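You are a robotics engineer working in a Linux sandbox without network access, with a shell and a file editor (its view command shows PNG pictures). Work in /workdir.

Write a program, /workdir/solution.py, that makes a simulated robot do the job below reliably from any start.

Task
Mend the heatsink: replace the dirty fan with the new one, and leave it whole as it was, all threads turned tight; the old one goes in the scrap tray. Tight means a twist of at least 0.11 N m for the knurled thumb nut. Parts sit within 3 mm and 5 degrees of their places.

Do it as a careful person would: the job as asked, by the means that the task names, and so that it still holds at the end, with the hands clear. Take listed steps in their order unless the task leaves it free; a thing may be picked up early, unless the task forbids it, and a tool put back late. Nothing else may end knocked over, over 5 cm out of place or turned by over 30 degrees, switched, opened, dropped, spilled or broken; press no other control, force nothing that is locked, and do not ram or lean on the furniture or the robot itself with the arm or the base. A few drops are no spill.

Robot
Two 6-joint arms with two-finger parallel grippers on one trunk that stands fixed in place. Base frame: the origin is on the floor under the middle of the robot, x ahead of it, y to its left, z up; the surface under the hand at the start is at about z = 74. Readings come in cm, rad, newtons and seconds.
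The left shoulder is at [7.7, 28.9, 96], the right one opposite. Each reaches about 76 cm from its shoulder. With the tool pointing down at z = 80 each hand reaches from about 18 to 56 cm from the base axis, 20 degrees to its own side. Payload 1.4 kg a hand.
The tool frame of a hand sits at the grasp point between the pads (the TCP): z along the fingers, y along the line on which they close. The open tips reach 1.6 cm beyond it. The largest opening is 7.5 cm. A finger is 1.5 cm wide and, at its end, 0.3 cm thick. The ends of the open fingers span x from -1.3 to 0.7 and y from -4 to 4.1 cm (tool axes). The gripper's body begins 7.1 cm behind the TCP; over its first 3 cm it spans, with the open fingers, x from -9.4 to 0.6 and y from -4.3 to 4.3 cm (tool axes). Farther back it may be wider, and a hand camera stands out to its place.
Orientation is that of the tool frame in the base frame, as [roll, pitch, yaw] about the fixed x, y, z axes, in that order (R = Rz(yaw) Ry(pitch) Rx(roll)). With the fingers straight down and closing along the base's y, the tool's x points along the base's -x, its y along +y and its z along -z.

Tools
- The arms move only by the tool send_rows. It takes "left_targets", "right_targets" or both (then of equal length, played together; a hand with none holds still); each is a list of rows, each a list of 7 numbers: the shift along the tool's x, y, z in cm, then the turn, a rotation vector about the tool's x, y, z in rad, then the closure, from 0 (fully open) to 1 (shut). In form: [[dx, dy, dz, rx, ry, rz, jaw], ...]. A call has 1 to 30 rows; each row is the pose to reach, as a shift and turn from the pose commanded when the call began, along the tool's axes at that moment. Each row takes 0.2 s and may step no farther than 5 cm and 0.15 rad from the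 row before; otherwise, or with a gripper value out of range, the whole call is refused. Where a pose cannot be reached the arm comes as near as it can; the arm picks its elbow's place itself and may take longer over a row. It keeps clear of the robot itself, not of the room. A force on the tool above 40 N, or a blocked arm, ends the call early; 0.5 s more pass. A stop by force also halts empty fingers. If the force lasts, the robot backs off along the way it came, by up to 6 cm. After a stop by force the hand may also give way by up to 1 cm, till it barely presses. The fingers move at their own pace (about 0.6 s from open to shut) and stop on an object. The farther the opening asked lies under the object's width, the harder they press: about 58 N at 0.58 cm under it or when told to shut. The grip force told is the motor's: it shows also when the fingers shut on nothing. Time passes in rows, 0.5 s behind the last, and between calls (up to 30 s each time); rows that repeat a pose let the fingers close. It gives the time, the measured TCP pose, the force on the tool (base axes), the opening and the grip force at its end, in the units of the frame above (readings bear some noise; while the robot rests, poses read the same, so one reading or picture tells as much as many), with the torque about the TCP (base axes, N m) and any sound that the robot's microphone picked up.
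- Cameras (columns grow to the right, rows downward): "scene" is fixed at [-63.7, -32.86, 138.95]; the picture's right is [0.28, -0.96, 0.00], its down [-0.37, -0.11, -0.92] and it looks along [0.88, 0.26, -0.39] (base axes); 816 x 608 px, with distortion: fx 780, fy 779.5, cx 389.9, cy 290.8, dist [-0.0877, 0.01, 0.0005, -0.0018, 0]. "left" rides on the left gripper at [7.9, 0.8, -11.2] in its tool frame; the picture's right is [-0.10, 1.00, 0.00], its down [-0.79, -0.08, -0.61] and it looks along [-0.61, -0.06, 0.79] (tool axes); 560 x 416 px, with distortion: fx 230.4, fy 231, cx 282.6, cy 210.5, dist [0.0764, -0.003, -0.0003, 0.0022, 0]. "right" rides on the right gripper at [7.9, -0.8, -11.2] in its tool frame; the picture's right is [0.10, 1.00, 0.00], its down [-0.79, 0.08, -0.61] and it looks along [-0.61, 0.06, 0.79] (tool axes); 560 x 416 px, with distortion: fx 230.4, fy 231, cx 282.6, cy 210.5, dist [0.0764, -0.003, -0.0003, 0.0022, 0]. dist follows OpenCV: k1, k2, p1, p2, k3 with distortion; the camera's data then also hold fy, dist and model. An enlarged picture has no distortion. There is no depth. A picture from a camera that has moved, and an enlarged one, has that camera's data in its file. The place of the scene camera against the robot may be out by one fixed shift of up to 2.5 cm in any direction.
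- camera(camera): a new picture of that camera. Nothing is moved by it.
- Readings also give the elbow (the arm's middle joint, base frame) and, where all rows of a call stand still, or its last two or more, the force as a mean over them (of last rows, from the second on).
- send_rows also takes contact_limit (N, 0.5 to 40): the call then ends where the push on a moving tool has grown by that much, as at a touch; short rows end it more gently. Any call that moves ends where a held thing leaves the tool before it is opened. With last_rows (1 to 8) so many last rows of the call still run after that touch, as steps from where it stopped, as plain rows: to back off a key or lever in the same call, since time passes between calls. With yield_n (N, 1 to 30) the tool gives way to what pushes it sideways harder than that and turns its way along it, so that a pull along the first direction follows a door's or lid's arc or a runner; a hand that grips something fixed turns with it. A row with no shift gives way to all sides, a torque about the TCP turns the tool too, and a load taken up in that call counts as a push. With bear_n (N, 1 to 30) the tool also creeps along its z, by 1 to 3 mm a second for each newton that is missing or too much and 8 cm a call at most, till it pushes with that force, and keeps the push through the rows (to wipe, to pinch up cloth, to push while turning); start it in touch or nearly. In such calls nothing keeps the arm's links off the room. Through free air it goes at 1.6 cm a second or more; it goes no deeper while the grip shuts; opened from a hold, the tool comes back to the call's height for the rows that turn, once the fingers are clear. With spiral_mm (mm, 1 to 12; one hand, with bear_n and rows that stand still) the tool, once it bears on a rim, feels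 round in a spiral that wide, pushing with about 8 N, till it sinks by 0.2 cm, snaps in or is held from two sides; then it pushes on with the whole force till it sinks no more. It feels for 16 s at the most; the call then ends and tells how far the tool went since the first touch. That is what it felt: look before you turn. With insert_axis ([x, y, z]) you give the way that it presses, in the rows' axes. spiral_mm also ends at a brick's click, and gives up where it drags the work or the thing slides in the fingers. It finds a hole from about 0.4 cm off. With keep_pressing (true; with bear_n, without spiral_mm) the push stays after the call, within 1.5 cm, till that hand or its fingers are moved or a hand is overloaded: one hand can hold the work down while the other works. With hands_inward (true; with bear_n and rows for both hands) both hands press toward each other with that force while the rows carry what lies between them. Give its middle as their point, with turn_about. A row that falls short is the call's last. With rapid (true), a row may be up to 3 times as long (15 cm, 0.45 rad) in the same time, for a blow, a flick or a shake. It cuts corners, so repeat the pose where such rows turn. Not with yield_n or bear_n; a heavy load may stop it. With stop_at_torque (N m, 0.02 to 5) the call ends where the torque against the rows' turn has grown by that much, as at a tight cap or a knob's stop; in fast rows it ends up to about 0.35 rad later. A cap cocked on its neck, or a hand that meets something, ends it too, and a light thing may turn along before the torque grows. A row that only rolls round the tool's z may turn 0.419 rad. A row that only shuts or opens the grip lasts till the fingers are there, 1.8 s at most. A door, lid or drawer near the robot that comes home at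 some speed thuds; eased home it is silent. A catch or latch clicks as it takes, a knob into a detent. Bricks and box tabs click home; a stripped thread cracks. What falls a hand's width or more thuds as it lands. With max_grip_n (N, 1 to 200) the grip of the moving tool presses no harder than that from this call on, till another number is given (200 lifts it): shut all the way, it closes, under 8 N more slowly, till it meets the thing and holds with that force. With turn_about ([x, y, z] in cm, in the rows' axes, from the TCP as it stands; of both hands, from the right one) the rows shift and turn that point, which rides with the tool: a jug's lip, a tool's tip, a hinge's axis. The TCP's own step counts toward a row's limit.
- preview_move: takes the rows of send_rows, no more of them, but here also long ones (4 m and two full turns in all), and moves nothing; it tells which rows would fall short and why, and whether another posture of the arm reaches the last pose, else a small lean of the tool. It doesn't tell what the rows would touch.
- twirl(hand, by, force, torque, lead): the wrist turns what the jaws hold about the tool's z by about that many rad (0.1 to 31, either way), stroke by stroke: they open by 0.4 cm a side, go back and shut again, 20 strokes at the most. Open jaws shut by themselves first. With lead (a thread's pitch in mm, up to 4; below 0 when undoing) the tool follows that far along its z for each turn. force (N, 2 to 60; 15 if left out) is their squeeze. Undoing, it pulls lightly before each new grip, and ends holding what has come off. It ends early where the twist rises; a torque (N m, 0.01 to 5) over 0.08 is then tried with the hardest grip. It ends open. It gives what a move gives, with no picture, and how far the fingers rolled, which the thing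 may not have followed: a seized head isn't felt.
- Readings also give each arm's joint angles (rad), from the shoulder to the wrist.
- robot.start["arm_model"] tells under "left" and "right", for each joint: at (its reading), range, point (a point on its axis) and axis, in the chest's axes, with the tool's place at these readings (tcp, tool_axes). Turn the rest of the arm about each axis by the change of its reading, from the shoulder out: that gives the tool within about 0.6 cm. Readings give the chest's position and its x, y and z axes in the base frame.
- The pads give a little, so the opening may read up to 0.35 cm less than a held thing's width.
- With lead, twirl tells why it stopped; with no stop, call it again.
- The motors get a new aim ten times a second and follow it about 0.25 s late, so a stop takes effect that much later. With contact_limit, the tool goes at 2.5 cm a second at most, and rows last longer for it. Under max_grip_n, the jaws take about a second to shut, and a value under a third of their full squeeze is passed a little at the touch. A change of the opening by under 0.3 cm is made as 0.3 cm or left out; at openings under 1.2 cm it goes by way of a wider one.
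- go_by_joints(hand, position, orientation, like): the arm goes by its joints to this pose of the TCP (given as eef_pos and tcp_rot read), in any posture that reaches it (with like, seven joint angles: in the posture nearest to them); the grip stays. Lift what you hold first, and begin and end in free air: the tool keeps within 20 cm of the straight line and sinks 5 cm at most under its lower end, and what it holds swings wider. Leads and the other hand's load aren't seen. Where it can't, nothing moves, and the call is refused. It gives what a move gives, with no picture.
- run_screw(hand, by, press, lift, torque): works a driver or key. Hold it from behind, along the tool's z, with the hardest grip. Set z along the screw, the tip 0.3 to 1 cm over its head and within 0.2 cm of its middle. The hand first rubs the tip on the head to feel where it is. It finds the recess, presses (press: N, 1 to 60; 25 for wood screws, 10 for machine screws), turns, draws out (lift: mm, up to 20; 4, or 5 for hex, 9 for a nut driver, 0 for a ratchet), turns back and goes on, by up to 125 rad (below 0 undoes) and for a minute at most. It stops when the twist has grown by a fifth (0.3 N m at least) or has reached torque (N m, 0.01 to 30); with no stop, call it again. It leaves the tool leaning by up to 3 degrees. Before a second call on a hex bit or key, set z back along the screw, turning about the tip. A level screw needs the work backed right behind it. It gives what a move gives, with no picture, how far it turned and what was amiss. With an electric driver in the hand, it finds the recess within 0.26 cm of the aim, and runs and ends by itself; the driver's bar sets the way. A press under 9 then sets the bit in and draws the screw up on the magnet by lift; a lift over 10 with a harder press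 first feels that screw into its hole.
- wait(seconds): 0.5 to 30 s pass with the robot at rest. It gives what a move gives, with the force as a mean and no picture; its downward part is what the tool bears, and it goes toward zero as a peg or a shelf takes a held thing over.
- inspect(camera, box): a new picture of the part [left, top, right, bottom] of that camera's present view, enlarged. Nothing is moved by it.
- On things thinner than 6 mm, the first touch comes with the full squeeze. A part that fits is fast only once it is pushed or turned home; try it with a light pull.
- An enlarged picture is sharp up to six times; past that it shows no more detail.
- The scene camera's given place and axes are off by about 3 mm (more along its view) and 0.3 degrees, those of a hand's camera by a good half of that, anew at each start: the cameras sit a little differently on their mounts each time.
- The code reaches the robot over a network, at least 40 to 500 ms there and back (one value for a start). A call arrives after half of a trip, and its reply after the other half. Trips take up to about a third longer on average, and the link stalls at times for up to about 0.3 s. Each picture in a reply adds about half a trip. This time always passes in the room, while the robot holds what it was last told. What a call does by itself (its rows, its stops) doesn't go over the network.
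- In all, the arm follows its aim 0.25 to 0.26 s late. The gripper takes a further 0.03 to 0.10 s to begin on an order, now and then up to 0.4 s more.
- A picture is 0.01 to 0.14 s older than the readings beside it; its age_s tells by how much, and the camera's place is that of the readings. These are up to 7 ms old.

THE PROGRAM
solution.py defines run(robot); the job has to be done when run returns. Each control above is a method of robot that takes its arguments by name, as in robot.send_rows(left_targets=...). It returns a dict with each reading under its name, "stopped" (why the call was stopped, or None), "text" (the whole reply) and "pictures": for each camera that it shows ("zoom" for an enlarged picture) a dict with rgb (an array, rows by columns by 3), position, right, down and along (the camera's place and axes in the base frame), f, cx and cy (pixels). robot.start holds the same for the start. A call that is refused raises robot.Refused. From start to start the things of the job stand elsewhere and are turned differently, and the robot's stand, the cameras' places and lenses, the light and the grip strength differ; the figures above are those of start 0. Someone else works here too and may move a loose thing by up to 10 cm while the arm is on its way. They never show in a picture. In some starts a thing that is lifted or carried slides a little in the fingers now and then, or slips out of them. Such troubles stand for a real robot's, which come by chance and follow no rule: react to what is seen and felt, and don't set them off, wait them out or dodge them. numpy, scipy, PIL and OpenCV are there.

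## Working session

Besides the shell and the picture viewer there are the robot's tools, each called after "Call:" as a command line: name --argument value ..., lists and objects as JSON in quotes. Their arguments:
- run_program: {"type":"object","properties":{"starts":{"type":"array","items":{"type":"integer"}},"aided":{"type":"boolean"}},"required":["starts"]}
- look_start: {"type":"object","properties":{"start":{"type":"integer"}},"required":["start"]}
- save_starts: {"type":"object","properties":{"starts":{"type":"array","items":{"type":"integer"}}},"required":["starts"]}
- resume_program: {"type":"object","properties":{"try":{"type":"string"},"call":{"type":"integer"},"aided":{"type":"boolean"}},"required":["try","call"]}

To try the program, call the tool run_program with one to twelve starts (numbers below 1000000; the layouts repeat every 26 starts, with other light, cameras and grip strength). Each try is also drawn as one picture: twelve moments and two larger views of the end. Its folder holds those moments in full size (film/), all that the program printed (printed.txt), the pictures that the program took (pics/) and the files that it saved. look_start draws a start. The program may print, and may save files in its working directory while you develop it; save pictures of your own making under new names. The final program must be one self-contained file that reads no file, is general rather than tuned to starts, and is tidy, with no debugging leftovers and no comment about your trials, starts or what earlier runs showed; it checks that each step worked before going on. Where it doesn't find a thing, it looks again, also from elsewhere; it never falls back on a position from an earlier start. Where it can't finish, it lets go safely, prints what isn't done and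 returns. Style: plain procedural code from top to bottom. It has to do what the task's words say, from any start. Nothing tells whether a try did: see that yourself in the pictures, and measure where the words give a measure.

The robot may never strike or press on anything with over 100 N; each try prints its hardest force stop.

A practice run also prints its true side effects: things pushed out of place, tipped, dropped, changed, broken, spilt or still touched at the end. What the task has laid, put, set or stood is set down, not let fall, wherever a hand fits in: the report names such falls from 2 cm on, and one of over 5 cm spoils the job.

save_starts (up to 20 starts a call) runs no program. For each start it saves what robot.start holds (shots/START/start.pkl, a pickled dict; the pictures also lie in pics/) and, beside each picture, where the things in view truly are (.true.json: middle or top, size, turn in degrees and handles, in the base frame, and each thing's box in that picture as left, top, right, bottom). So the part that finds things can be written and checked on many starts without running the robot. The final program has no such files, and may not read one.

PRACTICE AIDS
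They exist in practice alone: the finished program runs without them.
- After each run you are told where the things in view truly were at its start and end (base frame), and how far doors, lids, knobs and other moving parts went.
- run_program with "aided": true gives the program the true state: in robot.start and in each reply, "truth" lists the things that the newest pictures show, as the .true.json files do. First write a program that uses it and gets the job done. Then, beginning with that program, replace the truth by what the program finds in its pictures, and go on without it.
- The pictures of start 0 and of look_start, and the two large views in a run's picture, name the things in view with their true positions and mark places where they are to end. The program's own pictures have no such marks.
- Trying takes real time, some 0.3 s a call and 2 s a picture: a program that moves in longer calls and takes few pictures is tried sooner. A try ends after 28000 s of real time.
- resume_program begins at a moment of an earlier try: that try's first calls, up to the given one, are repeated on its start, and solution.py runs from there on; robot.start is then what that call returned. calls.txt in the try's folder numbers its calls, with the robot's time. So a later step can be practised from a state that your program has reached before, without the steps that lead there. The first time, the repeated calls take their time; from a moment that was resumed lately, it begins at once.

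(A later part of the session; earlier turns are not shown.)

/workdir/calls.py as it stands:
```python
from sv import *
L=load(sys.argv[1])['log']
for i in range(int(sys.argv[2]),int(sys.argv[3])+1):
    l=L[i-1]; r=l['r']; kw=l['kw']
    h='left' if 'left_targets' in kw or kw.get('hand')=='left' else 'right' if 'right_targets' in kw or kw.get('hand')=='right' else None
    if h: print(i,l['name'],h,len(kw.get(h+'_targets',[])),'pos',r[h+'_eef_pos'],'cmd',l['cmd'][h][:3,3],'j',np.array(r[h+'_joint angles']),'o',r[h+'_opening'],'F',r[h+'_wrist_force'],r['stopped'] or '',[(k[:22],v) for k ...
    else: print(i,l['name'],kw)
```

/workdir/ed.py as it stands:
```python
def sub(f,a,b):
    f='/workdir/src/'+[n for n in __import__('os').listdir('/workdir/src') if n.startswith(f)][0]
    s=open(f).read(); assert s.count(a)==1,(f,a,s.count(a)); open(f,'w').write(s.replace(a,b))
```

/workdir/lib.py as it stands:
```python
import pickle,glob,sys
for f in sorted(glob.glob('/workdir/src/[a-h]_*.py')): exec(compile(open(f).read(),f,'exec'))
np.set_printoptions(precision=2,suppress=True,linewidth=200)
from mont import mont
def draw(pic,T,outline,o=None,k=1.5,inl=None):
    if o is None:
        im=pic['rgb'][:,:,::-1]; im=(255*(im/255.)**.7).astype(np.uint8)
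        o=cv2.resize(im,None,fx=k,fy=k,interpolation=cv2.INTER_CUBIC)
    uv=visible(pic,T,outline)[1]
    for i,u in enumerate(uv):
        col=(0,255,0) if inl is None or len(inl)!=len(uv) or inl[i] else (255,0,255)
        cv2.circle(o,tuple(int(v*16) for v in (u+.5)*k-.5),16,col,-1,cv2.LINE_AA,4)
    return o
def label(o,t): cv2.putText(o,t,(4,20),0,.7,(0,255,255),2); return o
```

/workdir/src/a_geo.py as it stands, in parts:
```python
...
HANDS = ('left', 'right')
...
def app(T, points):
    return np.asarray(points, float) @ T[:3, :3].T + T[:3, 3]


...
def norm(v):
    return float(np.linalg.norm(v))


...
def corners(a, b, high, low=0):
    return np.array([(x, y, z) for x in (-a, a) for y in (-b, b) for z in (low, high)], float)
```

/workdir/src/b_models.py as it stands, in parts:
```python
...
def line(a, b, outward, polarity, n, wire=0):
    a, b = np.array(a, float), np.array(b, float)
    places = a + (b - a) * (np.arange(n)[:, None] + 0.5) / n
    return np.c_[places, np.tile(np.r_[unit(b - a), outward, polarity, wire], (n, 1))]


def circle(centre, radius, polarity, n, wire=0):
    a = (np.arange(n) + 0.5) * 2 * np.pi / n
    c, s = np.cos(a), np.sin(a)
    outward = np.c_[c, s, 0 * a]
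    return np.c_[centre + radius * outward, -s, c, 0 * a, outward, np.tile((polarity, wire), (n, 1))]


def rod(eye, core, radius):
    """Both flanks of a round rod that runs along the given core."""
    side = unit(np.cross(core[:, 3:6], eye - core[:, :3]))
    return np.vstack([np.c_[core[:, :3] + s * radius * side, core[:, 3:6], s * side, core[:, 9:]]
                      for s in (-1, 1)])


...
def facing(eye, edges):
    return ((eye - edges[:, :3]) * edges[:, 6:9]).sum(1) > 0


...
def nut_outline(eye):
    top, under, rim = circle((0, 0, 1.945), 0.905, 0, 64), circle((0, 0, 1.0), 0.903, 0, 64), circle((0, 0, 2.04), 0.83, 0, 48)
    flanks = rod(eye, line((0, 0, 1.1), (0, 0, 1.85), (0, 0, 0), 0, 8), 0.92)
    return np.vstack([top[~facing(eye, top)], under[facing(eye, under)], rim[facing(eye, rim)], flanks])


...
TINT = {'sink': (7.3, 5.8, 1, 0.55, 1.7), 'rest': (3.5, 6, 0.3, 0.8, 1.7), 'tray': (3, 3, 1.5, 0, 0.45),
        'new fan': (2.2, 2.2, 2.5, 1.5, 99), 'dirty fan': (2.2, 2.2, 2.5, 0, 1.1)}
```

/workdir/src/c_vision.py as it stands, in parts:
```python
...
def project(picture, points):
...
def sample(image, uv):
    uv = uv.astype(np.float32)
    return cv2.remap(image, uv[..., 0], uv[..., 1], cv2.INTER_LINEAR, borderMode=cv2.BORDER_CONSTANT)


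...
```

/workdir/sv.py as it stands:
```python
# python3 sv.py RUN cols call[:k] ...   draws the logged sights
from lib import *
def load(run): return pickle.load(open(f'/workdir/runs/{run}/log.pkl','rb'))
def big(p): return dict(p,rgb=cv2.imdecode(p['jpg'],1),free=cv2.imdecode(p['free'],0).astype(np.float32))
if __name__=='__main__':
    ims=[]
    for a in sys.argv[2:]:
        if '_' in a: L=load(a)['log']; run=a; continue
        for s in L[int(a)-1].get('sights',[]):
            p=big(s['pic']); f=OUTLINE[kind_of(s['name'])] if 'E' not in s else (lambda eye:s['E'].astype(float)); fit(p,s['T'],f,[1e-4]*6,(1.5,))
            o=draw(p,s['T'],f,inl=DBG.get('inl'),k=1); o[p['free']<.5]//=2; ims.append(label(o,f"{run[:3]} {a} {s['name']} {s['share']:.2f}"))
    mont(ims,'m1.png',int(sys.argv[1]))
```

```bash
cd /workdir && cat > t11.py <<'EOF'
from sv import *
L=load('029_start120')['log']
def ground(p,u,v,z):
    d=p['camera'][:3,:3]@np.array([(u+.5-p['cx'])/p['f'],(v+.5-p['cy'])/p['f'],1]); return p['camera'][:3,3]+d*(z-p['camera'][2,3])/d[2]
s=L[577]['sights'][0]; p=big(s['pic']); print(p['rgb'].shape,s['expected'][:3,3]); k=p['rgb'].shape[1]/560
print(ground(p,300*k,404*k,74.9))
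p=big(L[584]['sights'][0]['pic']); print(ground(p,435,180,74.9))
p=big(L[586]['sights'][0]['pic']); print(ground(p,140,78,74.9))
# closest hand passes
for i in range(225,578):
    r=L[i]['r']
    for h in HANDS:
        if h+'_eef_pos' in r and h+'_targets' in L[i]['kw']:
            q=np.array(r[h+'_eef_pos'])
            if norm(q[:2]-s['expected'][:2,3])<13 and q[2]<84: print(i+1,h,q)
for run in sorted(glob.glob('runs/029*')):
    L=load(run[5:])['log']; o={}
    for l in L:
        for s in l.get('sights',[]):
            if s['name'] in TINT and s['name']!='sink' and s['share']>.75:
                p=big(s['pic']); a,b,z,_,_=TINT[s['name']]; uv=project(p,app(s['T'],corners(a,b,z,z)))[None]
                c=sample(cv2.blur(p['rgb'],(3,3)),uv)[0][sample(p['free'],uv)[0]>.99]+3.
                if len(c): o.setdefault(s['name'],[]).append(np.median(c[:,2]/c[:,0]))
    print(run,{k:(round(min(v),2),round(max(v),2)) for k,v in o.items()})
EOF
python3 t11.py 2>&1 | sed 's/np.float64//g'
```

```text
(251, 340, 3) [28.43  5.29 74.03]
[32.62 11.21 74.9 ]
[33.57 12.22 74.9 ]
[33.78 12.24 74.9 ]
226 right [29.31  6.19 80.65]
228 right [29.4   6.15 77.  ]
229 right [29.37  6.27 77.05]
230 right [29.27  6.02 79.27]
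299 left [37.63 -2.78 83.93]
302 left [37.61 -2.68 83.31]
303 left [37.48 -2.66 83.02]
304 left [37.56 -2.59 82.76]
305 left [37.57 -2.7  82.86]
306 left [37.6  -2.73 82.89]
339 right [38.19 -0.88 82.57]
342 right [38.19 -0.88 82.45]
442 right [26.5   2.94 81.02]
444 right [26.44  3.13 77.99]
446 right [26.42  3.25 77.43]
447 right [26.15  3.21 77.16]
448 right [26.21  3.13 77.08]
449 right [26.04  3.13 76.96]
450 right [26.17  3.   79.14]
451 right [26.01  2.82 80.23]
577 right [29.2   6.54 81.11]
runs/029_start104 {'rest': ((0.98), (1.14)), 'dirty fan': ((0.41), (0.51)), 'tray': ((0.34), (0.34))}
runs/029_start106 {}
runs/029_start108 {'rest': ((0.99), (0.99)), 'dirty fan': ((0.45), (0.46)), 'tray': ((0.22), (0.22)), 'new fan': ((2.04), (2.73))}
runs/029_start110 {'rest': ((0.83), (0.96)), 'dirty fan': ((0.4), (0.5)), 'tray': ((0.33), (0.33)), 'new fan': ((1.89), (2.35))}
runs/029_start115 {'rest': ((1.03), (1.03))}
runs/029_start119 {'rest': ((0.9), (0.9))}
runs/029_start120 {'rest': ((0.79), (0.91)), 'dirty fan': ((0.38), (0.47)), 'tray': ((0.32), (0.32)), 'new fan': ((1.93), (2.29))}
runs/029_start122 {'rest': ((0.92), (0.92)), 'dirty fan': ((0.43), (0.45)), 'tray': ((0.23), (0.23)), 'new fan': ((1.81), (2.01))}
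runs/029_start126 {'rest': ((0.75), (0.75)), 'dirty fan': ((0.33), (0.39)), 'tray': ((0.22), (0.22)), 'new fan': ((1.5), (2.05))}
runs/029_start129 {'rest': ((0.84), (0.93))}
```

```bash
cd /workdir && python3 sv.py 4 029_start120 227 231 443 445 452 453 454 455 456 && python3 calls.py 029_start120 441 455 | cut -c1-170
```

```text
441 send_rows right 2 pos [37.83, -0.87, 88.84] cmd [37.79 -0.58 87.69] j [ 0.73  0.7   0.    1.23  1.06  1.55 -0.02] o 7.49 F [-0.5, -0.6, -0.5]  
442 send_rows right 14 pos [26.5, 2.94, 81.02] cmd [37.81 -0.77 89.05] j [ 1.01  0.54  0.    1.83  0.54  1.44 -0.51] o 3.57 F [-0.8, -1.9, 0.2]  
443 inspect {'camera': 'right', 'box': [238, 86, 338, 206]}
444 send_rows right 8 pos [26.44, 3.13, 77.99] cmd [26.38  3.04 80.71] j [ 1.02  0.61  0.    1.86  0.44  1.44 -0.51] o 3.57 F [0.7, 0.1, 0.9]  
445 inspect {'camera': 'right', 'box': [226, 103, 344, 237]}
446 send_rows right 4 pos [26.42, 3.25, 77.43] cmd [26.36  3.08 77.75] j [ 1.02  0.62  0.    1.86  0.42  1.44 -0.51] o 3.57 F [0.0, -0.5, 1.3]  
447 send_rows right 2 pos [26.15, 3.21, 77.16] cmd [26.22  3.19 77.15] j [ 1.02  0.62  0.    1.87  0.42  1.44 -0.5 ] o 3.57 F [-0.1, 0.2, -0.2]  
448 send_rows right 2 pos [26.21, 3.13, 77.08] cmd [26.05  3.14 76.93] j [ 1.02  0.63  0.    1.87  0.42  1.44 -0.51] o 3.57 F [-0.7, -0.6, -0.2]  
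449 send_rows right 1 pos [26.04, 3.13, 76.96] cmd [26.15  3.1  76.92] j [ 1.02  0.63  0.    1.87  0.42  1.44 -0.5 ] o 1.67 F [2.4, 3.6, 0.8]  
450 send_rows right 11 pos [26.17, 3.0, 79.14] cmd [26.15  3.1  76.92] j [ 1.02  0.58  0.    1.84  0.5   1.43 -0.51] o 1.67 F [-0.5, -0.2, -1.6]  
451 send_rows right 2 pos [26.01, 2.82, 80.23] cmd [26.23  3.17 79.66] j [ 1.02  0.56  0.    1.83  0.55  1.43 -0.51] o 1.67 F [0.2, -0.7, -3.1]  
452 send_rows right 16 pos [37.85, 2.5, 88.06] cmd [26.26  2.94 80.72] j [ 0.81  0.73  0.    1.21  1.13  1.34 -1.36] o 1.67 F [-5.3, -4.1, -1.1]  
453 inspect {'camera': 'right', 'box': [157, 0, 505, 154]}
454 inspect {'camera': 'right', 'box': [238, 128, 329, 238]}
455 send_rows right 5 pos [37.94, 2.57, 87.25] cmd [37.85  2.53 87.92] j [ 0.81  0.73  0.    1.23  1.1   1.34 -1.36] o 1.67 F [3.7, 2.8, 0.9]  
```

View /workdir/m1.png

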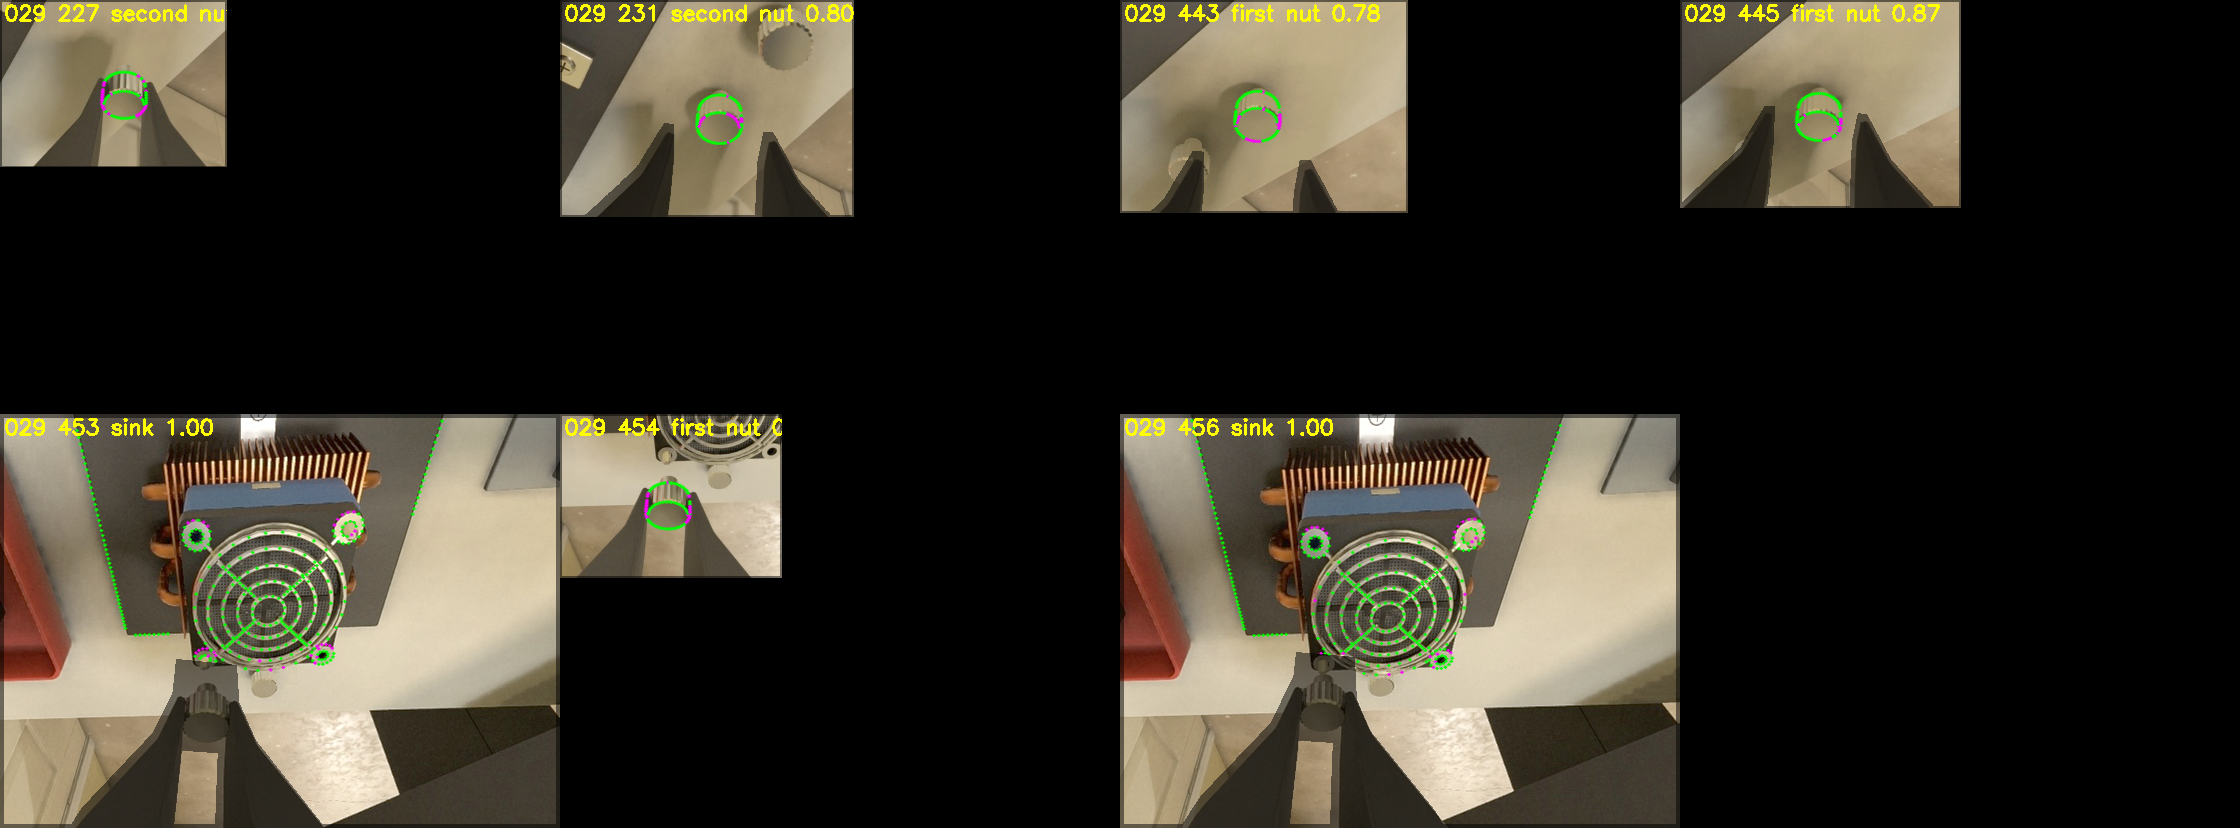

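```bash
cd /workdir && cat > t12.py <<'EOF'
from sv import *
for run in sorted(glob.glob('runs/029*')):
    L=load(run[5:])['log']; rows=[]
    last={}
    for i,l in enumerate(L[:-1]):
        for h in HANDS:
            if h+'_targets' in l['kw']:
                r=l['r']; R=l['kw'][h+'_targets']; q=np.array(r[h+'_eef_pos']); cmd=L[i+1]['cmd'][h][:3,3]
                if 'max_grip_n' in l['kw'] and h in last and R[0][6]==1 and r[h+'_opening']>3:
                    rows.append(np.r_[(last[h]-cmd)*10,(q-cmd)*10])
                last[h]=q
    print(run[5:],' | '.join('%.1f>%.1f (%.1f>%.1f)'%(a[2],a[5],norm(a[:2]),norm(a[3:5])) for a in rows))
EOF
python3 t12.py
```

```text
029_start104 1.5>1.6 (0.8>0.3) | 0.1>-0.8 (1.0>1.4) | 3.4>2.0 (1.3>2.2)
029_start106 
029_start108 2.3>1.2 (1.1>0.9) | 3.1>1.3 (1.0>1.6) | 3.8>3.6 (0.5>0.9) | 1.9>0.3 (0.9>0.5) | 3.1>2.0 (1.2>0.7) | 2.4>0.8 (0.8>0.6)
029_start110 -0.0>-0.1 (0.2>1.3) | -2.9>-3.2 (0.9>4.1) | 2.2>1.3 (0.2>1.6) | 2.0>0.3 (1.8>0.4) | 1.3>0.2 (2.4>2.1) | 1.5>-0.2 (2.8>1.2)
029_start115 1.8>0.9 (1.4>1.5) | -5.4>-2.4 (1.0>0.9)
029_start119 2.5>1.0 (1.0>0.9) | 4.3>0.5 (1.0>0.4) | 2.8>1.2 (2.0>0.2) | 0.8>0.2 (2.5>1.4) | 4.0>2.6 (1.9>0.6) | 3.8>2.5 (0.9>0.4) | 2.6>2.0 (2.1>1.1)
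029_start120 -2.6>-0.6 (1.4>2.0) | -1.1>-1.8 (3.0>2.8) | 1.9>2.2 (0.4>0.6) | 0.7>0.5 (0.9>1.2) | 0.5>0.8 (1.8>1.2) | 0.4>0.4 (0.8>0.6)
029_start122 1.1>0.3 (2.4>1.5) | -0.3>0.6 (0.2>0.4) | 4.5>2.5 (1.6>1.2) | -0.2>-0.0 (1.7>0.4) | 0.7>0.5 (1.3>1.3) | 1.2>1.4 (2.2>0.6)
029_start126 2.3>0.8 (0.7>1.4) | 0.3>0.3 (1.7>2.0) | -0.8>-0.9 (0.9>0.9) | 3.7>2.0 (1.6>1.0) | -0.3>0.4 (0.6>1.7)
029_start129 0.4>-0.4 (0.9>0.5) | 3.0>-1.1 (0.9>0.5) | 4.0>1.7 (2.6>1.0) | 3.0>1.0 (2.3>1.7) | 1.3>0.8 (1.2>0.8) | 1.9>1.4 (2.1>1.2) | 2.4>1.9 (0.8>0.4)
```

```bash
cd /workdir && mkdir -p old/c5 && cp src/* old/c5/ && cat > p1.py <<'EOF'
from ed import sub
# ---- models
sub('a','''def nut_outline(eye):
    top, under, rim = circle((0, 0, 1.945), 0.905, 0, 64), circle((0, 0, 1.0), 0.903, 0, 64), circle((0, 0, 2.04), 0.83, 0, 48)
    flanks = rod(eye, line((0, 0, 1.1), (0, 0, 1.85), (0, 0, 0), 0, 8), 0.92)
    return np.vstack([top[~facing(eye, top)], under[facing(eye, under)], rim[facing(eye, rim)], flanks])
''','''def nut_outline(eye):
    top, under, rim = circle((0, 0, 1.945), 0.905, 0, 64), circle((0, 0, 1.0), 0.903, 0, 64), circle((0, 0, 2.04), 0.83, 0, 48)
    flanks = rod(eye, line((0, 0, 1.1), (0, 0, 1.85), (0, 0, 0), 0, 8), 0.92)
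    if eye[2] > 0.3 * norm(eye):
        return np.vstack([top[~facing(eye, top)], under[facing(eye, under)], rim[facing(eye, rim)], flanks])
    foot, stem = circle((0, 0, 0), 0.34, 0, 24), rod(eye, line((0, 0, 0.05), (0, 0, 0.75), (0, 0, 0), 0, 10), 0.35)
    return np.vstack([rim[facing(eye, rim)], under[facing(eye, under)], foot[facing(eye, foot)], flanks, stem])
''') if False else None
sub('b','''def nut_outline(eye):''','''def nut_outline(eye):''') if False else None
EOF
grep -n "def nut_outline" src/*; grep -n "^TINT" src/*; grep -n "def turned" src/*
```

```text
src/b_models.py:88:def nut_outline(eye):
src/b_models.py:114:TINT = {'sink': (7.3, 5.8, 1, 0.55, 1.7), 'rest': (3.5, 6, 0.3, 0.8, 1.7), 'tray': (3, 3, 1.5, 0, 0.45),
src/c_vision.py:158:def turned(T, kind, span=None):
```

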